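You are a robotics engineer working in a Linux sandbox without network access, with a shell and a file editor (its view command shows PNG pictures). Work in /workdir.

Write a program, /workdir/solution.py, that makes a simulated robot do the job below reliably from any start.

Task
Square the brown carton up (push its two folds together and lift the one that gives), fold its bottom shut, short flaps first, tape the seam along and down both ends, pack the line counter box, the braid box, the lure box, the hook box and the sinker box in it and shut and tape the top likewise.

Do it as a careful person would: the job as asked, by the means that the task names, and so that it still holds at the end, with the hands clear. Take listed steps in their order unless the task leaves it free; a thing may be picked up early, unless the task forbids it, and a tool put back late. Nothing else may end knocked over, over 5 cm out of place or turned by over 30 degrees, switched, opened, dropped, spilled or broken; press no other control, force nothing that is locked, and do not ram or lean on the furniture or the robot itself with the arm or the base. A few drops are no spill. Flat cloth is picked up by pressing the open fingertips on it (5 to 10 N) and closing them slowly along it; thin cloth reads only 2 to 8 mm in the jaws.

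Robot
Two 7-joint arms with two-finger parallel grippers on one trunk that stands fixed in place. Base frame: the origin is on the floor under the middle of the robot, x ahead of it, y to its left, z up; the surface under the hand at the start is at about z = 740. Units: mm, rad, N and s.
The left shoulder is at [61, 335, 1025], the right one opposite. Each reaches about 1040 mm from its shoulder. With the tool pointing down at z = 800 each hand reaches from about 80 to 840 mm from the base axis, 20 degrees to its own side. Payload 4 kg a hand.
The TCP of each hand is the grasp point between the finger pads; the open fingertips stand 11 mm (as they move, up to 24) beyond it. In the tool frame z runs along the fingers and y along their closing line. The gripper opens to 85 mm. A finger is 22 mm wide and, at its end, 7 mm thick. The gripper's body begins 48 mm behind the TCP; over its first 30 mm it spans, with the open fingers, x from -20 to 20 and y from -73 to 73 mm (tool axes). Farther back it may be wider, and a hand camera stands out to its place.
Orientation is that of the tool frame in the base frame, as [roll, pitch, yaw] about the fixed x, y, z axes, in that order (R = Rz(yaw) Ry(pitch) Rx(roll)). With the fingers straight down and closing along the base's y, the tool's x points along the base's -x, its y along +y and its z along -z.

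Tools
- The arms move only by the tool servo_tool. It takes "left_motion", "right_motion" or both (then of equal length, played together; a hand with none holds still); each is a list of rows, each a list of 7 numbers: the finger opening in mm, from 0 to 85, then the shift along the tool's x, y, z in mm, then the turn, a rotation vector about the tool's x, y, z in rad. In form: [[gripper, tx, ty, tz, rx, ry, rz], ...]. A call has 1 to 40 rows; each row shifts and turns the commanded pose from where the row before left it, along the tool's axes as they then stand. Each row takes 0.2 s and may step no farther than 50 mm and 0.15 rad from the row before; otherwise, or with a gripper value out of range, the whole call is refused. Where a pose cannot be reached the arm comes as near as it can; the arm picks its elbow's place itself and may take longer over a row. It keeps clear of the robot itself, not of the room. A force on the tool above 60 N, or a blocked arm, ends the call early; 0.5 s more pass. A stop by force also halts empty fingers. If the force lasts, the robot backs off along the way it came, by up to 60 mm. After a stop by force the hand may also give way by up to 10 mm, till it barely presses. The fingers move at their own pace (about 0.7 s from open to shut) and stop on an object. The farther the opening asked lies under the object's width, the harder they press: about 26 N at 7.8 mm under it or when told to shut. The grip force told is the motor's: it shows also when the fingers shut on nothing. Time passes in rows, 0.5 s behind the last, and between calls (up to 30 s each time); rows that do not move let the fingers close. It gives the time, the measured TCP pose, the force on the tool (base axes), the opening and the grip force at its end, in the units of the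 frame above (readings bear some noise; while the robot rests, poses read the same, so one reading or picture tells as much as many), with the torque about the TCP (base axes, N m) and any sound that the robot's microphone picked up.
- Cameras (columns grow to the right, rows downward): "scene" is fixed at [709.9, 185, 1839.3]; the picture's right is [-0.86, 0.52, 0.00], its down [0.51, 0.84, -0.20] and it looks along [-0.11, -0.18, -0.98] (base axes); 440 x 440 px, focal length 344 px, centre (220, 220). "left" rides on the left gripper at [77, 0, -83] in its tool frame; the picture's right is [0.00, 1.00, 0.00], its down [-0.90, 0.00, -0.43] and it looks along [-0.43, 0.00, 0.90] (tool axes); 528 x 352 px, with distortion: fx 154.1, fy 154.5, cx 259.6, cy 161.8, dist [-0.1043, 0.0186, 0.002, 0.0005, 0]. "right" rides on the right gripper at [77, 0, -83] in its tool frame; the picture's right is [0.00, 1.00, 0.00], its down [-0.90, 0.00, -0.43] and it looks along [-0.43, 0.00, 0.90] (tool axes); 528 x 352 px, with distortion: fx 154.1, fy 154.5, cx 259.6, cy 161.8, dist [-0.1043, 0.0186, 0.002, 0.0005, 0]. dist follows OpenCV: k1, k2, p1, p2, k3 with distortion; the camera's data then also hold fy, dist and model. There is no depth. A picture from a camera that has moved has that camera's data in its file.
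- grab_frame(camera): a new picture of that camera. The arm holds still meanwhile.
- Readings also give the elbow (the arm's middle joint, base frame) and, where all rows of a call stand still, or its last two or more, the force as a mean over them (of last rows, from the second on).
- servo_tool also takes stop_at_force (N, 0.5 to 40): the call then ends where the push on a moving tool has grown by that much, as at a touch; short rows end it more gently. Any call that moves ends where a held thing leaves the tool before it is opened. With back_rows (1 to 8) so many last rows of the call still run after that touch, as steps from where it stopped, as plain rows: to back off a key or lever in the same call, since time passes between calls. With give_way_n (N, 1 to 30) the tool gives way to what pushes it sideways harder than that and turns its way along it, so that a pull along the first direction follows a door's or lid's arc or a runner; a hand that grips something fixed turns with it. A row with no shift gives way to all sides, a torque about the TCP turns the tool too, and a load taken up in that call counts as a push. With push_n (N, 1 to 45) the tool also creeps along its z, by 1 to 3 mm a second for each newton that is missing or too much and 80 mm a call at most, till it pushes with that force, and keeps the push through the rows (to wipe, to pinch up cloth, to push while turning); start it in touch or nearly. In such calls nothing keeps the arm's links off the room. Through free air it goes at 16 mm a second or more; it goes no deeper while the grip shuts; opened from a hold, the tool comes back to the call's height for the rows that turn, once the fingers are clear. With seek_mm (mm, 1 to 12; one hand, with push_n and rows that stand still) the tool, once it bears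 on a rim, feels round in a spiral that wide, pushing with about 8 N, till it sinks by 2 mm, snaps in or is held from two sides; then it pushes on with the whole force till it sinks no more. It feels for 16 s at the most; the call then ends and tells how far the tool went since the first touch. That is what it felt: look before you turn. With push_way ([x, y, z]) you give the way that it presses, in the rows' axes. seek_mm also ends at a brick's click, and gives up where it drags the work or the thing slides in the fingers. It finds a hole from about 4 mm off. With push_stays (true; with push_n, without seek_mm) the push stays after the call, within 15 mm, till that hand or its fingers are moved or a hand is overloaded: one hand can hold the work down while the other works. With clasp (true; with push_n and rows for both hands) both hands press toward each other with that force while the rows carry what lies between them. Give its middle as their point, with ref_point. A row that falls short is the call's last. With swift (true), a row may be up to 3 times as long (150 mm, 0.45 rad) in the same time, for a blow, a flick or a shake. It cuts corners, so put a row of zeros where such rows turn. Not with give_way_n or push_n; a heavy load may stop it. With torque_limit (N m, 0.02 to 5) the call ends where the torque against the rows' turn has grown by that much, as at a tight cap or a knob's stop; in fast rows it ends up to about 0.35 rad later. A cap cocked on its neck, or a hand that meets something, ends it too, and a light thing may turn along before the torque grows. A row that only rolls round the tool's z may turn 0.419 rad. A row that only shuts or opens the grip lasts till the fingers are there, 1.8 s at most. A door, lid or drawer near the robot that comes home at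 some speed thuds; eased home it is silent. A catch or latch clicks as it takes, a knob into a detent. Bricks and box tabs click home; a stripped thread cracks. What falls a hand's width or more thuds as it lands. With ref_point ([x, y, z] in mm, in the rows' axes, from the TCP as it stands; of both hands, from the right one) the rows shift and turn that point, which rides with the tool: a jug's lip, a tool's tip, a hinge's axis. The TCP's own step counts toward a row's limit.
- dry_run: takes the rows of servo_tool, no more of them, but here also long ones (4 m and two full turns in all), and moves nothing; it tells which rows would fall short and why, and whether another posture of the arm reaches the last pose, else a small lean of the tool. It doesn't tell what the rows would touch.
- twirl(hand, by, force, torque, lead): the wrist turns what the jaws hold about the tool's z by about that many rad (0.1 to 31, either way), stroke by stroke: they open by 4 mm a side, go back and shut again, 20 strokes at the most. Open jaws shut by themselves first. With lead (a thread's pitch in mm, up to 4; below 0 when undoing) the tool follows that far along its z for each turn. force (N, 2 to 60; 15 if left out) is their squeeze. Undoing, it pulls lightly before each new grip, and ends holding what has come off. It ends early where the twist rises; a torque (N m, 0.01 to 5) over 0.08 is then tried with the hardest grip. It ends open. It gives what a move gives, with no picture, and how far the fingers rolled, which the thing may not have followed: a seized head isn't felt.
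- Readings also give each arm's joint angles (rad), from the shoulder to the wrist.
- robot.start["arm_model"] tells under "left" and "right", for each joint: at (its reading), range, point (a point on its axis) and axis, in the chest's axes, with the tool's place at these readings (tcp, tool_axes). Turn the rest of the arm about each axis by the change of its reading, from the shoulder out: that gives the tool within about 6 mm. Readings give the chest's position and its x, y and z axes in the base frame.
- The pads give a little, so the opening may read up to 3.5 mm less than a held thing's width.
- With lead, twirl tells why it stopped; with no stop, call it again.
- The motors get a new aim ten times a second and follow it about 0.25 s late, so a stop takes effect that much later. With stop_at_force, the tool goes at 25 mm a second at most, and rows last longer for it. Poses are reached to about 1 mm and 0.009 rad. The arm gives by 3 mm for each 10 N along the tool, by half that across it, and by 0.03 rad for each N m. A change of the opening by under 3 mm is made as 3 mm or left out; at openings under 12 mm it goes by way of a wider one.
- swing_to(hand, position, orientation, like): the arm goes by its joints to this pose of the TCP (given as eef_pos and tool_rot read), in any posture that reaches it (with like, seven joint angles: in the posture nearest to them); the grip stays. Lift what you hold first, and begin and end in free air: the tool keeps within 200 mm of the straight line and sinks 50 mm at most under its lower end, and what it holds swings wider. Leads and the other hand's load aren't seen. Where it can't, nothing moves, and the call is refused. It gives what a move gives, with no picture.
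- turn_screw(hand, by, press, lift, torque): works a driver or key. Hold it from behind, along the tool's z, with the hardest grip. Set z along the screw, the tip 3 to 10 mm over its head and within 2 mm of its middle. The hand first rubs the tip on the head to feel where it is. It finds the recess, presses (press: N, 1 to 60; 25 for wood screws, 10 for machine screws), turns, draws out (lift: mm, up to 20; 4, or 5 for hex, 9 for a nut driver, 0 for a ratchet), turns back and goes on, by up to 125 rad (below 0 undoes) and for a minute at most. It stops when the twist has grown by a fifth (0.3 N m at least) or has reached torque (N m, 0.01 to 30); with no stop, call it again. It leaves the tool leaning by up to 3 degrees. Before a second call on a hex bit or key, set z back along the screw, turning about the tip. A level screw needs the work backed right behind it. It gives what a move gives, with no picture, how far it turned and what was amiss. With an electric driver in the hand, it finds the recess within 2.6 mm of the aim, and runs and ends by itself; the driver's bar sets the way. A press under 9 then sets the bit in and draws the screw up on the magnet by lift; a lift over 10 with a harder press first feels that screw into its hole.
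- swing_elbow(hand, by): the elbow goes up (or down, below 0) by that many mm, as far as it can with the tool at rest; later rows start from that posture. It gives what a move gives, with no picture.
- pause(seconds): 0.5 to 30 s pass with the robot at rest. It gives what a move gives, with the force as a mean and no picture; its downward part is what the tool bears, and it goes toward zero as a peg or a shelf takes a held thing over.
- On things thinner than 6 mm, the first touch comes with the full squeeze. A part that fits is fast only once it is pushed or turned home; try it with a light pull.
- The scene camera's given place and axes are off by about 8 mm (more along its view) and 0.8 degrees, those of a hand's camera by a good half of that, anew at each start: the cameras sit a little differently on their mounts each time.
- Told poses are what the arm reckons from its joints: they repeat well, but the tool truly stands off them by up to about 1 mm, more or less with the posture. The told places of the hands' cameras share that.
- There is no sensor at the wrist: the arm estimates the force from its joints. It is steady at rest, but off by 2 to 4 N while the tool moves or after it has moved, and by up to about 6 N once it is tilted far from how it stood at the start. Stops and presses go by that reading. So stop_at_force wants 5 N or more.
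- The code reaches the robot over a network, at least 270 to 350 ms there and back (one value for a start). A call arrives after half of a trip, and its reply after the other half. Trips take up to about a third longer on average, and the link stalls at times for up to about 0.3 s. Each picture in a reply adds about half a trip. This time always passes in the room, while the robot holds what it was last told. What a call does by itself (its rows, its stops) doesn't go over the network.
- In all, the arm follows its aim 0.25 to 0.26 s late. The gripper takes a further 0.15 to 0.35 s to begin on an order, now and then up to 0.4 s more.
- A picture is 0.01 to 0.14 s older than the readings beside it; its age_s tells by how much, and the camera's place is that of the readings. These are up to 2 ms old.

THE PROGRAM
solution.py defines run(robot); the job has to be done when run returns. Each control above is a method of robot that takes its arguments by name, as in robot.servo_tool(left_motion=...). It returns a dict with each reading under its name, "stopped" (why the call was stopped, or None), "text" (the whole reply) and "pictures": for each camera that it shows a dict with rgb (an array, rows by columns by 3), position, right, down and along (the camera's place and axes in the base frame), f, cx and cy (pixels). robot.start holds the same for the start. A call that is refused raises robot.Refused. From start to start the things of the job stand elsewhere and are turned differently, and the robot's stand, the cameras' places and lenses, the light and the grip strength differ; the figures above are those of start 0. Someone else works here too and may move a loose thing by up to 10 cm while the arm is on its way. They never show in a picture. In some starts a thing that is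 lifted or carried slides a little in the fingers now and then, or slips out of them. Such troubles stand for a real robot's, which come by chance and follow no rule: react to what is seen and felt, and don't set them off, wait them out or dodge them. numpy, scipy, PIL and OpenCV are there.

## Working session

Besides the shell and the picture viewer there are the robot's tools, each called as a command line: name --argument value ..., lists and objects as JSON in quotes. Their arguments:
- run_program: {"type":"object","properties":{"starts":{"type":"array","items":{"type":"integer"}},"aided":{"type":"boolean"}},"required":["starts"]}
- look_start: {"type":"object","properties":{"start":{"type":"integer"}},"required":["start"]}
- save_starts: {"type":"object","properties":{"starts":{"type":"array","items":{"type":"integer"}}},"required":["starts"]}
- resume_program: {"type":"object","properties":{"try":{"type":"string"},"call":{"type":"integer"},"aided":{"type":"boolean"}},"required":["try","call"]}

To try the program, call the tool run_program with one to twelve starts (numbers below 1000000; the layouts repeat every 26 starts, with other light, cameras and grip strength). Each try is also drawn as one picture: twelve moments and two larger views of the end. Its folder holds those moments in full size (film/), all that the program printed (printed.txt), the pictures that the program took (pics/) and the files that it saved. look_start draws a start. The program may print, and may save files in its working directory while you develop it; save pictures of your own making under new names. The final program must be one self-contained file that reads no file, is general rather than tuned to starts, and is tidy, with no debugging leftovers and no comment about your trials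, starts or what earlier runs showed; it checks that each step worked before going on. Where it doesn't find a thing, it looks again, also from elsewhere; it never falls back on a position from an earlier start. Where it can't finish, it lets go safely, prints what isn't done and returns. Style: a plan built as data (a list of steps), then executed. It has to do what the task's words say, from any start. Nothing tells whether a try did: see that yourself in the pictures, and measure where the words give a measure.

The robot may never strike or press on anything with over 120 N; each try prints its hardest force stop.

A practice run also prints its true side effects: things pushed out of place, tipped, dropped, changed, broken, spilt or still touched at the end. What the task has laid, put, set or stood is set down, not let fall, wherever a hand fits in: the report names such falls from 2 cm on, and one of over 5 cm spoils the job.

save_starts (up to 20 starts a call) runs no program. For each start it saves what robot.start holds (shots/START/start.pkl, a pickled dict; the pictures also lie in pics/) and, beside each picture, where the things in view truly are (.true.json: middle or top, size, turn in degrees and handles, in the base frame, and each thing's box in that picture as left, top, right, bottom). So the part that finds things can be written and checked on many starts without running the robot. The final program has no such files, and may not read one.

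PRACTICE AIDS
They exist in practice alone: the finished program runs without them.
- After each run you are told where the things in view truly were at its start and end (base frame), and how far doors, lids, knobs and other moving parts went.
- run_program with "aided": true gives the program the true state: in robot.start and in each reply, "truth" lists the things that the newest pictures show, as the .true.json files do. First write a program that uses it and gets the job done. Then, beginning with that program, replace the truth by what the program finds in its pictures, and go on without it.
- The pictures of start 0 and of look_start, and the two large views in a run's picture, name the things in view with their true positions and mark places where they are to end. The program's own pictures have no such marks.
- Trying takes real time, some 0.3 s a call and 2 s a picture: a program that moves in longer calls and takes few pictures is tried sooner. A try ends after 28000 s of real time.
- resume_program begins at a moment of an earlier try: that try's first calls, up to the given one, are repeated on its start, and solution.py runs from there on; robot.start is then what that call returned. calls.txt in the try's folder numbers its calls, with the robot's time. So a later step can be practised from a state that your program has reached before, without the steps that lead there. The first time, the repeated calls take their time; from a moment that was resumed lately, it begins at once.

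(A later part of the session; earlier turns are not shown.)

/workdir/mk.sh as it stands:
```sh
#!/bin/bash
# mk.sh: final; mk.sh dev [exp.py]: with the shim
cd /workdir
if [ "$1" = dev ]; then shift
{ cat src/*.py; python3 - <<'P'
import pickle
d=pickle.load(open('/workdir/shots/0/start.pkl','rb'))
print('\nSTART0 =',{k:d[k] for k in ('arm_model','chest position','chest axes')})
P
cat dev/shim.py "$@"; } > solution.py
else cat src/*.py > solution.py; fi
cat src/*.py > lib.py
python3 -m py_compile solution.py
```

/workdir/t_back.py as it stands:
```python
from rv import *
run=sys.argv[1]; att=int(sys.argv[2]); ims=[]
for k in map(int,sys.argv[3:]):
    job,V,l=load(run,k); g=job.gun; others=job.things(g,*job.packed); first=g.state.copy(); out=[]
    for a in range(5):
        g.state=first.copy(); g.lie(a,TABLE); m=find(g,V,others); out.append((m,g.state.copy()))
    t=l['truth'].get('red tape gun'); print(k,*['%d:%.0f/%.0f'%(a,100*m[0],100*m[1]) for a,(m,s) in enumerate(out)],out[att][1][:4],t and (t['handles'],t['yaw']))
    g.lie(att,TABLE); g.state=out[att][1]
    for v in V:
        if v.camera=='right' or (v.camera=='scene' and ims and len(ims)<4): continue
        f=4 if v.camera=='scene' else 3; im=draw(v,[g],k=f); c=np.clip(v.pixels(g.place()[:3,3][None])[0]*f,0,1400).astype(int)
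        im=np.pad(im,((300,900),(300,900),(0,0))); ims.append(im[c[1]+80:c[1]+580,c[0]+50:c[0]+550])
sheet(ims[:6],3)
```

```bash
cd /workdir && cut -c1-260 runs/072_start560/log.txt | sed 's/q\[[^]]*\]//g' | head -70
```

```text
655 1409s servo park R 371 -425 1018 F -1 -3 4 g0.0   
657 1410s servo park R 371 -425 1018 F -1 -3 4 g0.0   
  SEE tape gun att4 #0  23s a55 44 [ 664.6  250.8  300.1] err [ 2.9 -3.3 -0.7  2.1 90. ]
  gun truth att 4 fit 0 [663. 255. 908. -62.] {'name': 'red tape gun', 'centre': [686.0, 212.0, 827.0], 'size': [307.0, 125.0, 58.0], 'yaw': -62.0, 'tilt': 90, 'foot_top_z': [671.0, 983.0], 'handles': [[663.0, 255.0, 908.0]]}
662 1441s servo approach L 665 249 1012 F -1 3 -0 g60.4   
  SEE tape gun att4 #1  0s a58 46 [ 664.9  250.7  300. ] err [ 3.1 -3.5 -0.5  2.  90. ]
  gun truth att 4 fit 0 [663. 255. 908. -62.] {'name': 'red tape gun', 'centre': [686.0, 212.0, 827.0], 'size': [307.0, 125.0, 58.0], 'yaw': -62.0, 'tilt': 90, 'foot_top_z': [671.0, 983.0], 'handles': [[663.0, 255.0, 908.0]]}
665 1444s servo lift_gun L 667 245 957 F -1 4 1 g60.4   
666 1448s servo lift_gun L 668 242 902 F -1 2 -1 g60.4   
667 1450s servo lift_gun L 668 243 903 F -0 4 -0 g34.3   
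  SEE held #2 tape gun None 24 -23 None
669 1456s servo lift_gun L 664 249 1052 F -0 0 -4 g34.0   
671 1482s servo regrip_gun L 477 61 1119 F 0 3 -6 g34.0   
673 1488s servo pass_gun R 565 -172 1172 F 0 -2 6 g85.2   
674 1492s servo pass_gun R 535 -88 1157 F 0 -2 6 g85.2   
675 1494s servo pass_gun R 534 -90 1157 F -2 -6 5 g54.1   
676 1498s servo let_go L 480 64 1119 F 0 3 -3 g85.2   
  SEE held #3 tape gun None 9 0 None
678 1505s servo pass_gun L 427 201 1141 F 1 2 0 g85.2   
679 1511s servo regrip_gun R 535 -88 1157 F 0 -2 4 g54.1   
681 1513s servo pass_gun L 483 177 1207 F 0 2 -1 g85.2   
682 1520s servo pass_gun L 488 48 1135 F -1 5 -1 g85.2   
683 1523s servo pass_gun L 492 48 1135 F 6 2 -1 g26.0   
684 1526s servo let_go R 532 -88 1156 F 0 -2 6 g85.2   
  SEE held #4 tape gun [-5.2  0.1 -1.2 -1.5  0.4 -2.8] 68 40 None
686 1531s servo pass_gun R 565 -172 1173 F 0 -1 6 g85.2   
688 1535s servo park R 371 -426 1019 F -1 -5 3 g85.2   
690 1540s servo lay_gun_down L 870 234 922 F -1 1 0 g21.9   
  SEE held #5 tape gun [-5.9  0.2 -0.1 -1.8  0.  -2.5] 74 60 None
692 1545s servo lay_gun_down L 934 161 775 F -1 2 -1 g21.9   
693 1548s servo lay_gun_down L 939 158 774 F 0 2 -0 g21.9   
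694 1550s servo let_go L 938 159 773 F -0 2 1 g60.9   
695 1553s servo lay_gun_down L 880 222 837 F -1 0 -2 g60.9   
  SEE tape gun #6  0s a69 59 [915.  183.9 -48.5] err [ 4.4  0.2  0.  -0.5  0. ]
==== 50 drop (860, 300, 835, -50, -6, 72)
699 1556s servo approach L 876 225 840 F -0 0 -3 g60.9   
  SEE tape gun #7  0s a68 55 [914.9 183.9 -48.5] err [ 4.3  0.1  0.  -0.5  0. ]
702 1558s servo lift_gun L 904 192 806 F 1 1 -0 g60.9   
703 1560s servo lift_gun L 933 160 772 F 1 2 -2 g60.9   
704 1563s servo lift_gun L 933 160 772 F -0 2 -1 g23.1   
  SEE held #8 tape gun [-1.   0.9  3.5 -1.9 -0.2 -0.8] 75 44 None
706 1568s servo lift_gun L 880 221 860 F 1 4 0 g0.0   STOP 23 stopped in row 16 (left hand): the held thing left the tool;
Traceback (most recent call last):
  File "solution.py", line 2431, in run
    extra(job); print('done',Dev.step)
    ~~~~~^^^^^
  File "solution.py", line 2467, in extra
    LOG('==== 50 drop',d); drop(job,*d)
                           ~~~~^^^^^^^^
  File "solution.py", line 2458, in drop
    take_gun(job,[raised(M,120),M])
    ~~~~~~~~^^^^^^^^^^^^^^^^^^^^^^^
  File "solution.py", line 1710, in take_gun
    if lift_gun(job, GUN_GRASP, None, way):
       ~~~~~~~~^^^^^^^^^^^^^^^^^^^^^^^^^^^
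  File "solution.py", line 1699, in lift_gun
    arms.move(left=way_up(grasp), speed=45)
    ~~~~~~~~~^^^^^^^^^^^^^^^^^^^^^^^^^^^^^^
  File "solution.py", line 386, in move
    if not self.go(**how):
           ~~~~~~~^^^^^^^
  File "solution.py", line 374, in go
    if self.note(reply, **{hand: poses[:40][-1] for hand, poses in plan.items()}):
       ~~~~~~~~~^^^^^^^^^^^^^^^^^^^^^^^^^^^^^^^^^^^^^^^^^^^^^^^^^^^^^^^^^^^^^^^^^
  File "solution.py", line 342, in note
    raise Lost('the %s hand has lost what it held' % hand)
<run_path>.Lost: the left hand has lost what it held
```

```bash
cd /workdir; ls -d runs/050*; grep -n "SEE tape gun" runs/050_start3/log.txt | tail -12 | cut -c1-200
```

```text
runs/050_start11
runs/050_start21
runs/050_start24
runs/050_start3
103:  SEE tape gun #21  0s a66 29 [ 1002.5   132.3   309.7] 
127:  SEE tape gun #27  0s a66 30 [999.8 129.6 -51.8] 
319:  SEE tape gun #87  0s a64 30 [999.3 130.1 -52. ] 
339:  SEE tape gun #92 FAIL 1s a9 -0 [938.1 210.6 -50.5] 
341:  SEE tape gun #93 FAIL 2s a11 -0 [938.1 210.6 -50.5] 
343:  SEE tape gun #94 FAIL 2s a14 -0 [938.1 210.6 -50.5] 
345:  SEE tape gun #95 FAIL 2s a14 -0 [938.1 210.6 -50.5] 
```

```bash
cd /workdir && python t_back.py 050_start3 1 92 93 94 95 2>&1 | tail -8
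```

```text
92 0:25/20 1:63/20 2:23/19 3:40/24 4:30/21 [778.1 253.2 758.  280.6] ([[776.0, 261.0, 758.0]], -78.0)
93 0:28/42 1:67/26 2:26/43 3:47/29 4:39/11 [777.2 253.2 758.  280.9] ([[776.0, 261.0, 758.0]], -78.0)
94 0:31/37 1:65/25 2:26/38 3:39/33 4:27/6 [777.3 253.9 758.  280.9] ([[776.0, 261.0, 758.0]], -78.0)
95 0:26/28 1:66/20 2:29/31 3:38/26 4:24/6 [777.4 254.1 758.  280.7] ([[776.0, 261.0, 758.0]], -78.0)
```

```bash
cd /workdir && cat src/10_geometry.py && sed -n 1,150p src/40_sight.py
```

```text
"""Square a flat carton, shut and tape its bottom, pack five boxes and shut and tape its top.

Lengths are in mm, angles in degrees unless they are joint angles, and poses are 4 x 4
matrices in the base frame.  The job is the list PLAN at the end of this file.
"""
import contextlib
import itertools
import re

import cv2
import numpy as np
from scipy.spatial.transform import Rotation

HANDS = ('left', 'right')
SIDE = {'left': 1, 'right': -1}
OTHER = {'left': 'right', 'right': 'left'}
TABLE = 740.0
X, Y, Z = np.eye(3)


class Trouble(Exception):
    """A step could not be done."""


class NoWay(Trouble):
    """An arm finds no free way to a pose."""


class Lost(Trouble):
    """What a hand held has slipped out of it."""


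# ---------------------------------------------------------------- geometry

def vec(*values):
    return np.array(values, float)


def unit(v):
    return np.asarray(v, float) / np.linalg.norm(v)


def sin(degrees):
    return np.sin(np.radians(degrees))


def cos(degrees):
    return np.cos(np.radians(degrees))


def from_rotvec(v):
    return cv2.Rodrigues(np.asarray(v, float))[0]


def to_rotvec(R):
    return Rotation.from_matrix(R).as_rotvec()


def turn(axis, degrees):
    return from_rotvec(axis * np.radians(degrees))


def frame(z, x):
    """The rotation whose z axis is z and whose x axis is as near to x as it can be."""
    z = unit(z)
    x = unit(x - z * (x @ z))
    return np.column_stack([x, np.cross(z, x), z])


def pose(place=(0, 0, 0), rotation=np.eye(3)):
    M = np.eye(4)
    M[:3, :3], M[:3, 3] = rotation, place
    return M


def upright(x, y, z, yaw):
    return pose((x, y, z), turn(Z, yaw))


def yaw_of(M):
    return np.degrees(np.arctan2(M[1, 0], M[0, 0]))


def inverse(M):
    return pose(-M[:3, :3].T @ M[:3, 3], M[:3, :3].T)


def apply(M, points):
    return np.asarray(points, float) @ M[:3, :3].T + M[:3, 3]


def raised(M, height):
    return pose(M[:3, 3] + height * Z, M[:3, :3])


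def backed(M, length):
    """A tool pose drawn back along the fingers."""
    return M @ pose(-length * Z)


def between(A, B, share):
    step = to_rotvec(A[:3, :3].T @ B[:3, :3])
    return pose(A[:3, 3] + share * (B[:3, 3] - A[:3, 3]), A[:3, :3] @ from_rotvec(share * step))


def apart(A, B):
    """Distance and angle between two poses."""
    angle = np.linalg.norm(to_rotvec(A[:3, :3].T @ B[:3, :3]))
    return np.linalg.norm(B[:3, 3] - A[:3, 3]), np.degrees(angle)


def in_steps(A, B, shift, angle):
    """How many steps of at most this shift and angle lead from A to B."""
    distance, turned = apart(A, B)
    return int(max(1, np.ceil(max(distance / shift, turned / angle) - 1e-6)))


def block(M, x, y, z):
    """A cuboid that spans these ranges in the frame M, as its middle's pose and half sizes."""
    low, high = np.array([x, y, z], float).T
    return M @ pose((low + high) / 2), np.abs(high - low) / 2


def rod(a, b, radius):
    M = pose(a, frame(b - a, vec(0.1, 0.2, 1)))
    return block(M, (-radius, radius), (-radius, radius), (0, np.linalg.norm(b - a) + radius / 2))


def distances(points, blocks):
    """Each point's distance from the nearest block, below 0 inside one."""
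    nearest = np.full(len(points), 999.0)
    for M, half in blocks:
        out = np.abs((points - M[:3, 3]) @ M[:3, :3]) - half
        nearest = np.minimum(nearest, np.linalg.norm(np.maximum(out, 0), axis=1) + np.minimum(out.max(1), 0))
    return nearest


def outline(blocks, count=7):
    """Points along the edges of blocks."""
    steps = np.linspace(-1, 1, count)
    edges = np.array([np.roll((t, a, b), k) for t in steps for a in (-1, 1) for b in (-1, 1) for k in range(3)])
    return np.concatenate([apply(M, edges * half) for M, half in blocks] + [np.empty((0, 3))])



# ---------------------------------------------------------------- sight

MOUNT_SPREAD = {'scene': vec(6, 6, 12, 0.6, 0.6, 0.6), 'left': vec(3, 3, 5, 0.4, 0.4, 0.4),
                'right': vec(3, 3, 5, 0.4, 0.4, 0.4)}
EDGES = np.array([[np.roll((end, a, b), k) for end in (-1, 1)] for k in range(3) for a in (-1, 1) for b in (-1, 1)])
FACES = np.array([np.roll((a, b, side), k) for k in range(3) for side in (-1, 1)
                  for a in (-0.7, 0, 0.7) for b in (-0.7, 0, 0.7)])


def first_hit(origin, ways, blocks):
    """After how many lengths of each way a ray from the origin first meets a block."""
    first = np.full(len(ways), np.inf)
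    for M, half in blocks:
        start, step = (origin - M[:3, 3]) @ M[:3, :3], 1 / (ways @ M[:3, :3] + 1e-12)
        a, b = (-half - start) * step, (half - start) * step
        near, far = np.minimum(a, b).max(1), np.maximum(a, b).min(1)
        first = np.where((near < far) & (near > 0), np.minimum(first, near), first)
    return first


def sample(image, pixels, how=cv2.INTER_LINEAR):
    """The image's values at pixels; 0 outside it."""
    flat = np.clip(pixels, -9, 9999).astype(np.float32).reshape(-1, 2)
    padded = np.pad(flat, ((0, 256 - len(flat) % 256), (0, 0))).reshape(-1, 256, 2)
    values = cv2.remap(image, padded, None, how).reshape(padded.size // 2, -1)[:len(flat)]
    return values.reshape(pixels.shape[:-1] + image.shape[2:])


def blur(image, sigma):
    return cv2.GaussianBlur(image.astype(np.float32), (0, 0), sigma)


def colour_cast(picture):
    """The tint that the grey things of a picture have in common, as logarithms of red, green and blue."""
    logs = np.log(blur(picture['rgb'], 1.5) + 10).reshape(-1, 3)[::7]
    logs = logs[(logs.max(axis=1) < np.log(250)) & (logs.min(axis=1) > np.log(35))]
    tints, cast = logs - logs.mean(axis=1, keepdims=True), np.zeros(3)
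    for reach in (0.15, 0.12, 0.1, 0.08, 0.06, 0.06):
        cast = np.average(tints, axis=0, weights=np.exp(-((tints - cast) ** 2).sum(axis=1) / reach ** 2))
    return cast


def wires(thing):
    """All edges of a thing as segments."""
    return np.concatenate([apply(M, EDGES * half) for M, half in thing.blocks()] + [thing.lines()])


class View:
    """One picture, with the camera's place and the parts that the arms hide."""

    def __init__(self, camera, picture, cast, mounts, arms):
        self.camera, self.mounts = camera, mounts
        self.told = pose(picture['position'], frame(vec(*picture['along']), vec(*picture['right'])))
        self.focus = vec(picture['f'], picture.get('fy', picture['f']))
        self.centre = vec(picture['cx'], picture['cy']) - 0.5
        self.warp = vec(*picture.get('dist', (0,) * 5))
        self.rgb = blur(picture['rgb'], 0.6)
        red, green, blue = logs = (np.log(blur(self.rgb, 0.6) + 10) - cast).transpose(2, 0, 1)
        self.hue = np.degrees(np.arctan2(3 ** 0.5 * (green - blue), 2 * red - green - blue))
        self.vivid, self.warmth = np.ptp(logs, axis=0), red - blue
        tones = self.rgb @ np.float32([[0.33, 1.2, 0], [0.34, -1.2, 1.2], [0.33, 0, -1.2]])
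        light = blur(tones[..., 0], 2)[..., None] + 25
        self.slopes = [cv2.Sobel(tones, -1, *way, scale=1 / 8) / light for way in ((1, 0), (0, 1))]
        rows, columns = np.mgrid[:len(red):4, :len(red[0]):4]
        depth = first_hit(self.place()[:3, 3], self.rays(np.dstack([columns, rows]) + 1.5).reshape(-1, 3), arms)
        depth = cv2.erode(np.minimum(depth, 9999).reshape(rows.shape).astype(np.float32), np.ones((3, 3)))
        self.free = np.pad(depth.repeat(4, 0).repeat(4, 1)[4:len(red) - 4, 4:len(red[0]) - 4], 4)
        self.ridges = None

    def place(self):
        mount = self.mounts[self.camera]
        return self.told @ pose(mount[:3], from_rotvec(np.radians(mount[3:])))

    def bend(self, flat):
        k1, k2, p1, p2, k3 = self.warp
        x, y = flat[..., 0], flat[..., 1]
        r = x * x + y * y
        gain = 1 + r * (k1 + r * (k2 + r * k3)) + 2 * (p1 * y + p2 * x)
        return np.stack([x * gain + p2 * r, y * gain + p1 * r], axis=-1)

    def pixels(self, points):
        seen = apply(inverse(self.place()), points)
        flat = np.clip(seen[..., :2] / np.maximum(seen[..., 2:], 1), -4, 4)
        return self.centre + self.focus * self.bend(flat)

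    def rays(self, pixels):
        flat = bent = (pixels - self.centre) / self.focus
        for _ in range(12):
            flat = flat + 0.7 * np.clip(bent - self.bend(flat), -0.3, 0.3)
        ways = np.concatenate([flat, np.ones_like(flat[..., :1])], axis=-1)
        return ways / np.linalg.norm(ways, axis=-1, keepdims=True) @ self.place()[:3, :3].T

    def shows(self, points, blocks=()):
        """Which points are in the picture and hidden neither by an arm nor by blocks."""
        eye = self.place()[:3, 3]
        ways = points - eye
        before_arms = sample(self.free, self.pixels(points), cv2.INTER_NEAREST) > np.linalg.norm(ways, axis=-1)
        slim = [(M, half - 0.7) for M, half in blocks]
        return before_arms & (first_hit(eye, ways.reshape(-1, 3), slim) > 1).reshape(before_arms.shape)

    def painted(self, paint, label=0.0):
        """How well each pixel fits a colour, from 0 to 1; white counts as much as label says."""
        hue, spread, vivid, bright = paint
        off = (self.hue - hue + 180) % 360 - 180
        fits = np.clip(1.6 - np.abs(off) / spread, 0, 1) * np.clip(5 * self.vivid / vivid - 4, 0, 1)
        fits *= np.clip(3 * self.rgb.max(axis=2) / bright - 2, 0, 1)
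        return np.maximum(fits, label * np.clip((self.rgb.min(axis=2) - 125) / 40, 0, 1)).astype(np.float32)

    def ridge_maps(self):
        """For eight directions, how much more an edge shows near each pixel than around it."""
        if self.ridges is None:
            steep = [np.linalg.norm(cos(a) * self.slopes[0] + sin(a) * self.slopes[1], axis=-1)
                     for a in np.arange(8) * 22.5]
            clear = [np.maximum(steep[k] - steep[k - 4], 0) for k in range(8)]
            clear = [value / (value + 0.05) for value in clear]
            self.ridges = [blur(value, 1.2) - blur(value, 5) for value in clear]
        return self.ridges

    def edge_spots(self, thing, others=(), spacing=5):
        """Spots on the edges of a thing that should show, as numbers of segments and shares of their length."""
        eye, segments, wanted = self.place()[:3, 3], wires(thing), []
        for M, half in thing.blocks():
            sides = EDGES.mean(axis=1)
            facing = ((sides * apply(inverse(M), eye) > half) & (sides != 0)).sum(axis=1)
            wanted += list((facing == 1) | ((facing == 2) & (half.min() > 3)))
        wanted = np.r_[wanted, np.ones(len(segments) - len(wanted))] * (np.linalg.norm(np.diff(segments, axis=1)[:, 0], axis=1) > 6)
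        length = np.linalg.norm(np.diff(self.pixels(segments), axis=1)[:, 0], axis=1)
        counts = (np.minimum(length / spacing + 0.5, 80 / spacing) * wanted).astype(int)
        number = np.repeat(np.arange(len(segments)), counts)
        share = np.concatenate([(np.arange(n) + 0.5) / n for n in counts])
        shown = self.shows(along(segments, number, share), thing.screens() + list(others))
        return number[shown], share[shown]

    def normals(self, segments, number, share):
        step = self.pixels(along(segments, number, share + 0.01)) - self.pixels(along(segments, number, share))
        return step[:, ::-1] * (1, -1) / (np.linalg.norm(step, axis=1, keepdims=True) + 1e-9)

    def colour_spots(self, thing, others=()):
        """Points that should show a thing's colour, and points just beside it that should not."""
        blocks, eye = thing.blocks(), self.place()[:3, 3]
        inside = np.concatenate([apply(M, FACES * half) for M, half in blocks])
        beside = outline([(M, half + 8) for M, half in blocks], 5)
        beside = beside[np.isinf(first_hit(eye, beside - eye, [(M, half + 5) for M, half in blocks]))]
        return inside[self.shows(inside, blocks + list(others))], beside[self.shows(beside, others)]

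    def nearest_edges(self, pixels, normals, reach):
        """Along each normal: how far off the clearest edge within reach is, and how clear, from 0 to 1."""
        offsets = np.arange(-reach - 0.5, reach + 0.6, 0.5)
```

```bash
cd /workdir && cat src/60_square.py src/80_pack.py
```

```text
# ---------------------------------------------------------------- squaring the carton up
# The flat carton's frame has its origin on the table under the near fold, and x points to the far fold.

def flat_frame(carton):
    return carton.place() @ pose((-185, 0, -Carton.BOARD))


def near_finger(C, x, z):
    return C @ hand_at(vec(x, 0, z), DOWN, (11, 0, 20))


def far_finger(C, x, z, lean=0):
    return C @ hand_at(vec(x, 0, z + max(lean, 0) / 5), turn(Y, lean) @ DOWN, (-11, 0, 20))


def cage(C, angle, depth=0, back=0):
    """The open right hand astride the upper near corner of the lying carton, whose walls meet at this angle."""
    opening, lean = 55, 25
    R = frame(vec(sin(lean), 0, -cos(lean)), -Y)
    z = 8 + 150 * sin(angle) - opening * sin(lean) - depth
    if angle > 90 - lean:
        x = 150 - (4 + (z - 4) * cos(angle)) / sin(angle)
    else:
        x = 147 - 150 * cos(angle) + (4 + 150 * sin(angle) - z) * sin(lean) / cos(lean)
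    return C @ hand_at(vec(x - back, 0, z), R, (0, -np.sign(R[0, 1]) * opening / 2, tip(opening)))


def room_to_square(job, C, others):
    """By how much the tightest of the needs of squaring is met, were the flat carton at C."""
    taken = [block(C, (-30, 400), (-35, 35), (-50, 200)), block(C, (0, 370), (-127, 127), (-50, 200))]
    left, right = (job.arms.chain[hand] for hand in HANDS)
    return min(distances(others, taken).min() - 6,
               left.spare_reach(far_finger(C, 380, 3, -6), far_finger(C, 263, 6, 14), far_finger(C, 246, 6, 22)) - 6,
               right.spare_reach(cage(C, 135, 0, 110), near_finger(C, 24, 160)) - 8,
               415 - left.spare_reach(backed(C @ pose((126, 0, 79), turn(X, -90)) @ LEG_PINCH, 60)),
               -apply(inverse(job.edge) @ C, [(0, 51, 0), (390, 51, 0)])[:, 1].max() - 15,
               -apply(inverse(job.leaflet) @ C, [(0, -127, 0), (370, -127, 0)])[:, 1].max() - 10)


def slide_flat(job):
    """Slide the flat carton under two fingertips until both folds are free and in reach."""
    arms = job.arms
    shoves = sorted(itertools.product(range(-180, 91, 10), range(-100, 181, 10), range(-20, 46, 5)),
                    key=lambda shove: np.hypot(*shove[:2]) + 2.5 * abs(shove[2]))
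    for _ in range(TRIES):
        C, others = flat_frame(job.carton), outline(job.things(job.carton), 9)
        if room_to_square(job, C, others) > -3:
            return
        best = -np.inf, C
        for x, y, turned in shoves:
            goal = C @ upright(185 + x, y, 0, turned) @ pose((-185, 0, 0))
            room = room_to_square(job, goal, others)
            if room > best[0] + 0.5 and all(distances(others, [block(between(C, goal, share), (0, 370), (-127, 127),
                                                                     (-50, 200))]).min() > 0 for share in (0.25, 0.5, 0.75)):
                best = room, goal
            if best[0] > 4:
                break
        if best[0] < room_to_square(job, C, others) + 3:
            return
        stations = [between(C, best[1], share) for share in np.linspace(0, 1, 7)]
        ways = {}
        for hand, x in (('left', 280), ('right', 50)):
            toward = unit((arms.chain[hand].shoulder - apply(C, (x, 0, 0)))[:2] @ C[:2, :2])

            def press(lean):
                R = frame(-vec(*toward * sin(lean), cos(lean)), X)
                return [station @ hand_on(vec(x, 0, 5.5), Z, R) for station in stations]

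            ways[hand] = press(job.least_lean(hand, press, (12, 20, 28, 36, 44), 15))
        arms.opening.update(left=0, right=0)
        job.bring_both({hand: [raised(way[0], 70)] + way for hand, way in ways.items()})
        job.see_carton()
        if apart(flat_frame(job.carton), C)[0] < 12:
            arms.move(**{hand: raised(way[0], 15) for hand, way in ways.items()})
            arms.move(**{hand: way[0] for hand, way in ways.items()}, speed=20, rest=1)
            arms.go(**ways, speed=40, spin=10, rest=1)
            arms.move(**{hand: raised(arms.aim[hand], 80) for hand in HANDS})
            job.carton.put(best[1] @ pose((185, 0, Carton.BOARD)))
        job.see_carton(hands=HANDS)


def pop_open(job, harder):
    """Push the two folds together and lift the near one, which gives."""
    arms, carton = job.arms, job.carton
    arms.opening.update(left=50, right=50)
    for _ in range(TRIES):
        C = flat_frame(carton)
        lean = job.least_lean('left', lambda lean: [far_finger(C, 380, 3, lean), far_finger(C, 380, 60, lean)], (0, -3, -6, -9), 5)
        arms.travel('left', [far_finger(C, 380, 60, lean), far_finger(C, 378, 3, lean), far_finger(C, 246, 6, 22)],
                    others=[near_finger(C, 24, 140)])
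        arms.travel('right', [near_finger(C, -6, 90), near_finger(C, -6, 3), near_finger(C, 24, 140), cage(C, 135, 0, 110)],
                    others=[far_finger(C, 275, 6, 16)])
        job.see_carton()
        if max(apart(flat_frame(carton), C)) < 10:
            break
        slide_flat(job)
    C = flat_frame(carton)

    def squeeze(far, near, z, **how):
        arms.move(left=far_finger(C, far, z, lean), right=near_finger(C, near, z), **how)

    squeeze(378, -6, 45)
    squeeze(378, -6, 3, speed=50)
    squeeze(366, 10, 3, speed=20)
    squeeze(366, 12, 23, speed=20)
    squeeze(354 - harder, 24 + harder, 23, speed=10, rest=2)
    arms.move(left=far_finger(C, 354 - harder, 6, lean), right=near_finger(C, 24, 78), speed=30, rest=3)
    push = (arms.force('left') - arms.force('right')) @ C[:3, 0] / 2
    carton.put(C @ pose((175, 0, Carton.BOARD)))
    carton.state[6] = 35
    if push > 19:
        squeeze(366, 10, 3, speed=20)
        squeeze(378, -6, 3, speed=20)
    elif job.sight_carton(job.take(), {6: (3, 47)}) and carton.angle > 20:
        angles = (45, 55, 65, 78, 60, 45, 35)
        arms.move(left=[far_finger(C, 244 + 150 * cos(a), 6, max(lean, a - 62)) for a in angles],
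                  right=[near_finger(C, 24, 150 * sin(a) - 8) for a in angles], speed=40, rest=2)
        arms.move(left=far_finger(C, 381, 6, lean), right=near_finger(C, 8, 60), speed=40)
    arms.move(left=raised(arms.aim['left'], 55), right=near_finger(C, -6, 160))
    carton.put(C @ pose((190, 0, Carton.BOARD)))


def overbend(job):
    """Push the walls well past the square and keep them there, so that they spring back to the square."""
    arms, carton = job.arms, job.carton
    C, first = flat_frame(carton), min(carton.angle, 88)
    lean = job.least_lean('left', lambda lean: [far_finger(C, 380, z, lean) for z in (6, 96)], (0, -3, -6, -9), 5)
    angles = np.linspace(first, 90, 8)
    drawn = 150 * (cos(first) - cos(angles))
    behind = [far_finger(C, 372 - shift, 6, max(lean, a - 68)) for a, shift in zip(angles, drawn)]
    astride = [cage(C, a, -1, shift) for a, shift in zip(angles, drawn)]
    arms.opening.update(left=50, right=55)
    if apart(arms.aim['left'], behind[0])[0] > 30:
        arms.travel('left', [behind[0] @ pose((8, 0, -90))] + behind)
    arms.travel('right', [cage(C, first, -60, 15)] + astride + [cage(C, 135, 0, drawn[-1])])
    arms.move(left=behind[0] @ pose((4, 0, 0)), right=cage(C, first, -3, 10), speed=100)
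    arms.move(left=behind, right=astride, speed=40, rest=1)
    unloaded = arms.force('right')[2]
    for depth in (8, 11, 14):      # pressed to the table, the carton stays put without the left hand
        arms.move(right=cage(C, 90, depth, drawn[-1]), speed=15, rest=1)
        if arms.force('right')[2] > unloaded + 7:
            break
    C = C @ pose((1.5 - drawn[-1], 0, 0))
    arms.move(left=[far_finger(C, 390, 6, 20), far_finger(C, 470, 30, 0), far_finger(C, 500, 200, -20)])
    arms.move(right=[cage(C, *step) for step in ((95, depth - 1), (100, depth - 2), (110, depth / 2), (120, 2), (137, 1))], speed=30)
    arms.wait(30)
    arms.move(right=[cage(C, a, -4) for a in (120, 110, 100, 90)] + [cage(C, 90, -10, 10), cage(C, 90, -80, 20)], speed=50)
    carton.put(C @ pose((185, 0, Carton.BOARD)))
    carton.state[6] = 88


def square_up(job):
    for attempt in range(2 * TRIES + 1):
        if job.carton.angle > 85:
            return
        if job.carton.angle < 12:
            pop_open(job, min(2 * attempt, 6))
            job.see_carton({6: (2, 50)})
        else:
            overbend(job)
            job.see_carton({6: (30, 98)}, HANDS)
    raise Trouble('the carton does not stay square')


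LEG_PINCH = pose((0, -77, 103), frame(vec(-sin(30), 0, -cos(30)), -X))


def stand_up(job):
    """Pinch the upper long flap of the bottom and stand the carton on its top flaps."""
    arms, carton = job.arms, job.carton
    W = job.best_spot(ON_LEGS, [('left', [raised(LEG_PINCH, 20)]), *closing_works(), *clasping_works(0)], 20)
    for _ in range(2 * TRIES):
        if carton.lying and carton.angle < 80:
            square_up(job)
        K = carton.middle()
        if not carton.lying and max(apart(K, W)) < 20:
            return
        carried = [pose((*between(K, W, share)[:2, 3], height), between(K, W, share)[:3, :3]) @ LEG_PINCH
                   for share, height in ((0, 890), (0.25, 925), (0.5, 935), (0.75, 920), (1, 890))]
        arms.opening['left'] = 50
        arms.travel('left', [backed(K @ LEG_PINCH, 70), K @ LEG_PINCH, *carried, W @ LEG_PINCH])
        job.see_carton()
        if apart(carton.middle(), K)[0] > 10:
            continue
        arms.move(left=carton.middle() @ LEG_PINCH, rest=1)
        arms.grip(left=0)
        if arms.width('left') > 1:
            job.pick('left', carton)
            try:
                arms.move(left=carried, speed=80, spin=22, rest=1)
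                arms.go(left=raised(W, 2) @ LEG_PINCH, speed=25, rest=2, guard=12)
            except Lost:
                pass
            middle = arms.pose('left') @ inverse(LEG_PINCH)
            carton.lying = middle[2, 2] < 0.7
            rests = upright(*middle[:2, 3], TABLE + Carton.BOARD if carton.lying else ON_LEGS, yaw_of(middle))
            job.let_go('left', 40, rests @ pose(-75 * carton.lying * X))
        arms.opening['left'] = 40
        arms.move(left=backed(arms.aim['left'], 60), rest=1)
        job.see_carton({6: (78, 100)}, HANDS)
    raise Trouble('the carton does not stand in its place')


# ---------------------------------------------------------------- packing

FLOOR = TABLE + 8
SPARE_SLOTS = [(x, side) for x in (60, -60, 0, -15, 15, 70, -70, -35, 35) for side in (1, -1)]


def over_the_flaps(M):
    """The hand's pose raised till what it holds clears the carton's open flaps."""
    return raised(M, ON_BOTTOM + 180 - M[2, 3])


def box_grasp(box, lean, facing, off=0):
    """The hand's pose on a box, from above and closing across it."""
    height = box.size[2] / 2
    return pose((off, 0, max(height + 3, 34 - height)), frame(vec(sin(lean), 0, -cos(lean)), facing * X))


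def room_to_take(job, box, M):
    points = apply(M, hand_points(box.size[1] + 16))
    return min(distances(points, job.things(box) + job.room()).min(), distances(points, job.carton.bulk()).min() - 8)


def slot_pose(job, box, x, y, tilt):
    """A tilted box in the carton with its lowest edge just over the floor, or over the box that lies there."""
    W = job.carton.middle()
    below = first_hit(apply(W, (x, y, 100)), -Z[None], job.contents())[0]
    base = max(100 - below, FLOOR - ON_BOTTOM)
    return W @ pose((x, y, base + 3 + box.size[1] / 2 * abs(sin(tilt))), turn(X, tilt)) @ pose((0, 0, box.size[2] / 2))


def laid_flat(box, goal):
    """Where a box comes to lie that is let go at a goal."""
    lowest = outline([(goal, box.size / 2)], 2)[:, 2].min()
    return upright(*goal[:2, 3], lowest - 3 + box.size[2] / 2, yaw_of(goal))


def under_the_flaps(job, box, goal):
    """Whether a box at this goal leaves the flaps room to be folded."""
    laid = [(laid_flat(box, goal), box.size / 2)]
    return outline(laid, 2)[:, 2].max() < ON_BOTTOM + 30 + 12 * (box.attitude == 2) and \
        min(farthest_fold(job, side, laid) for side in (1, -1)) > 108


def ways_in(job, box, x, side):
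    """Marks, grasps and goals with which a box goes into a slot.

    The hand is nearly as wide as the carton, so it has to tilt to bring the box near the long wall on that side.
    """
    inside, ways = job.carton.shaft() + job.contents(), []
    for tilt in (15, 11, 7, 3):
        goals = [slot_pose(job, box, x, side * (y + 1.3 * tilt), side * tilt) for y in range(0, 15, 2)]
        goals = [goal for goal in goals if under_the_flaps(job, box, goal)]
        holds = itertools.product(range(-20, 21, 5), (1, -1), {0, -12 * np.sign(round(x / 60))})
        for lean, facing, off in holds if goals else ():
            grasp = box_grasp(box, lean, facing, off)
            shape = np.vstack([apply(grasp, hand_points(box.size[1] + 7)), outline([(pose(3 * Z), box.size / 2)], 9)])
            rooms = distances(np.vstack([apply(M, shape) for M in goals]), inside).reshape(len(goals), -1).min(axis=1)
            if rooms.max() > 0:
                ways.append((3 * min(rooms.max(), 5) + tilt - abs(lean) / 10 - abs(off) / 6, grasp, goals[rooms.argmax()]))
    return ways


def packing_way(job, box, ways):
    """The best of these ways in for which a hand can take the box, or None: hand, the box's turn, grasp and goal."""
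    chains, whole = job.arms.chain, []
    for (mark, grasp, goal), turned in itertools.product(ways, (0, 180)):
        taken = box.place() @ upright(0, 0, 0, turned) @ grasp
        free = room_to_take(job, box, taken)
        path = [raised(taken, 90), taken, raised(taken, 90), over_the_flaps(goal @ grasp), goal @ grasp]
        for hand in HANDS:
            reach = chains[hand].spare_reach(*path)
            if free > -6 and reach > 0:
                whole.append((mark + 2 * min(free, 8) + min(reach, 30) / 3, path, (hand, turned, grasp, goal)))
    whole.sort(key=lambda way: -way[0])
    possible = []
    for _, path, way in whole[:20]:
        chain = chains[way[0]]
        for _, q in chain.postures(path, job.arms.joints(way[0])):
            possible.append((chain.joint_room(chain.follow(path, q)), way))
            if possible[-1][0] > 0.15:
                return way
    return max(possible, key=lambda way: way[0])[1] if possible else None


def take_box(job, box, hand, turned, grasp, later):
    """Take a box off the table; False if it was not where it had been seen or the jaws did not get it."""
    arms, width = job.arms, box.size[1]
    taken = box.place() @ upright(0, 0, 0, turned) @ grasp
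    job.park(OTHER[hand])
    arms.opening[hand] = width + 16
    if job.approach(hand, box, [raised(taken, 90), taken, raised(taken, 90)], later) > 10 or box.size[1] != width:
        return False
    taken = box.place() @ upright(0, 0, 0, turned) @ grasp
    if arms.go(**{hand: [raised(taken, 60), taken]}, speed=25, rest=1, guard=12):
        arms.grip(**{hand: width - 4})
        if abs(arms.width(hand) - width + 0.5) < 2:
            box.put(arms.pose(hand) @ inverse(grasp))
            job.pick(hand, box)
            arms.move(**{hand: raised(taken, 90)}, speed=100)
            return True
        arms.grip(**{hand: width + 16})
    arms.move(**{hand: raised(taken, 90)})
    return False


def hand_over(job, box):
    """Set a box that neither hand can bring to its slot down in a free place that both reach."""
    arms, here = job.arms, box.place()

    def room(hand, M):
        return min(room_to_take(job, box, M), arms.chain[hand].spare_reach(M, raised(M, 90)) / 2, 25)

    hand, grasp = max(((hand, box_grasp(box, lean, facing)) for hand in HANDS for lean in (0, -20, 20) for facing in (1, -1)),
                      key=lambda way: room(way[0], here @ way[1]))
    spots = [upright(*(a + b) / 2, here[2, 3], yaw_of(here) + turned) for turned in (0, -45, 45, 90)
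             for a, b in itertools.combinations_with_replacement(job.box_places, 2)]
    spot = max(spots, key=lambda M: min(room(hand, M @ grasp), room(OTHER[hand], M @ box_grasp(box, 0, 1))))
    if take_box(job, box, hand, 0, grasp, [raised(spot @ grasp, 90), spot @ grasp]):
        arms.travel(hand, [raised(spot @ grasp, 90), spot @ grasp])
        arms.go(**{hand: raised(spot @ grasp, 1)}, speed=25, rest=1, guard=12)
        job.let_go(hand, box.size[1] + 16, spot)
        arms.move(**{hand: raised(arms.aim[hand], 90)})


def set_box_in(job, box, hand, goal):
    """Carry the held box over the carton, lower it into its slot and let go."""
    arms, slot = job.arms, inverse(job.carton.middle()) @ goal
    planned = goal @ inverse(job.grasp[hand])
    arms.travel(hand, [over_the_flaps(planned), planned])
    for aside in (0, 4, -4, 0):
        job.see_carton()
        goal = job.carton.middle() @ pose(aside * Y) @ slot
        slid = apply(inverse(job.grasp[hand]), job.present_grasp(hand)[:3, 3])
        planned = goal @ pose(-slid * (np.abs(slid) > 6)) @ inverse(job.grasp[hand])
        arms.move(**{hand: [over_the_flaps(planned), raised(planned, 70)]}, speed=80)
        arms.go(**{hand: planned}, speed=25, rest=1, guard=12)
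        if arms.pose(hand)[2, 3] < planned[2, 3] + 12:
            break
        arms.move(**{hand: over_the_flaps(planned)}, speed=80)
    else:
        raise Trouble('the %s does not go down into the carton' % box.name)
    job.let_go(hand, box.size[1] + 7, laid_flat(box, goal))
    arms.move(**{hand: over_the_flaps(arms.aim[hand])}, speed=100)


def see_inside(job, box, hand):
    """Fit a box in the carton to what a hand's camera sees from above; False if it is not seen there."""
    job.see_carton()
    views, W, first, attitude = job.take(hand, gain=2.5), job.carton.middle(), box.state.copy(), box.attitude
    others = job.carton.blocks() + job.contents(box)

    def fit(span, step, turns):
        search(box, views, span, step, turns, others)
        refine([box], views, others)
        inside = (np.abs(apply(inverse(W), box.place()[:3, 3])[:2]) < (100, 65)).all()
        return np.array(agreement(box, views, others)) * inside

    if box.fallen:
        box.state[:2] = W[:2, 3]
        bases = {FLOOR, *(round(M[2, 3] + half[2]) for M, half in job.contents(box))}
        edges, colour = best_attitude(box, lambda: fit(102, 6, range(0, 180, 10)), bases)
    else:
        edges, colour = fit(21, 3, range(-12, 13, 4))
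    if edges + colour > 0.55 and edges > 0.3 and colour > 0.1:
        box.fallen = False
        return True
    box.lie(attitude, FLOOR)
    box.state = first
    return False


def sweep(job, box):
    """Push a box in the carton against the far wall, to make room for the next row.

    The shut fingers go down beside it and open.  The hand's other side then bears on the carton, which stays put.
    """
    arms = job.arms
    for attempt in range(TRIES):
        corners = apply(inverse(job.carton.middle()), outline(box.blocks(), 2))
        x, side = np.clip(corners[:, 0].mean(), -42, 42), corners[:, 1].max()
        if side < -17 or side > 25:
            return
        R, y = frame(-Z, -np.sign(x) * X), max(side + 16 + 4 * attempt, 6)
        beside = hand_at(vec(x, y, -22), turn(X, (y - 6) / 1.8) @ R, (0, 0, 24))
        way = [pose((x, 0, 172), turn(X, -20) @ R), pose((x, 0, 90), turn(X, -4) @ R), raised(beside, 35), beside,
               hand_at(vec(x, 6, -22), R, (0, 0, 24))]
        hand = max(HANDS, key=lambda hand: arms.chain[hand].spare_reach(*job.carton.middle() @ way))
        job.park(OTHER[hand])
        arms.opening[hand] = 0
        arms.travel(hand, list(job.carton.middle() @ way))
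        job.see_carton()
        way = list(job.carton.middle() @ way)
        arms.move(**{hand: way[:3]}, speed=80)
        if arms.go(**{hand: way[3:]}, speed=25, guard=12):
            for opening in (14, 28, 42, 0):
                arms.grip(**{hand: opening})
            box.put(pose((-23 - side) * job.carton.middle()[:3, 1]) @ box.place())
        arms.move(**{hand: way[2::-1]}, speed=100)
        see_inside(job, box, hand)


def look_in(job, box):
    """Look for a box in the carton from straight above: where it was put, else anywhere and lying anyhow."""
    arms, W = job.arms, job.carton.middle()
    eyes = {hand: W @ camera_at(vec(-20 * SIDE[hand], 0, 300), vec(0, 0, -40), -SIDE[hand] * X) for hand in HANDS}
    hand = max(HANDS, key=lambda hand: arms.chain[hand].spare_reach(eyes[hand]))
    job.park(OTHER[hand])
    arms.opening[hand] = 85
    arms.travel(hand, [eyes[hand]])
    if not box.fallen and see_inside(job, box, hand):
        return True
    box.fallen = True
    return see_inside(job, box, hand)


def fell_in(job, box, hand):
    """After a box has slipped out of a hand: whether it has fallen into the carton."""
    job.let_go(hand, box.size[1] + 7, job.under(hand, TABLE + box.size[2] / 2))
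    box.fallen = True
    job.arms.go(**{hand: over_the_flaps(job.arms.aim[hand])}, speed=100)
    job.see_carton(hands=HANDS)
    return not job.sight(box, job.take()) and look_in(job, box)


def pack(job, name, slot):
    """Pack a box in its slot, or if that is not free in another one."""
    box, handed_over = job.boxes[name], False
    slots = [(slot[0] + shift, slot[1]) for shift in (0, 6, -6, 12, -12)] + SPARE_SLOTS
    for _ in range(3 * TRIES):
        if box in job.packed:
            return sweep(job, box) if slot[1] < 0 else None
        job.see_carton()
        job.see(box, HANDS)
        free = list(itertools.islice(filter(None, (ways_in(job, box, *slot) for slot in slots)), None if handed_over else 2))
        if not free:
            for other in job.packed:
                other.fallen = True
                look_in(job, other)
            raise Trouble('no place in the carton is free')
        way = next(filter(None, (packing_way(job, box, ways) for ways in free)), None)
        try:
            if way is None:
                handed_over = True
                hand_over(job, box)
                continue
            hand, turned, grasp, goal = way
            if take_box(job, box, hand, turned, grasp, [over_the_flaps(goal @ grasp), goal @ grasp]):
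                set_box_in(job, box, hand, goal)
                job.packed.append(box)
                if not see_inside(job, box, hand) and not look_in(job, box):
                    print('The %s was set down in the carton, but does not show there.' % name)
        except Lost:
            if fell_in(job, box, *job.held):
                job.packed.append(box)
    raise Trouble('the %s cannot be packed' % name)


def clear_hands(job):
    job.arms.grip(left=85, right=85)
    for hand in HANDS:
        job.park(hand)
```

```bash
cd /workdir && ./mk.sh && grep -c START0 solution.py; python -m pyflakes solution.py 2>&1 | head; awk 'length>140' solution.py | wc -l; mkdir -p bak/src_0103e && cp src/* bak/src_0103e/
```

```text
0
python3.13: No module named pyflakes
2
```

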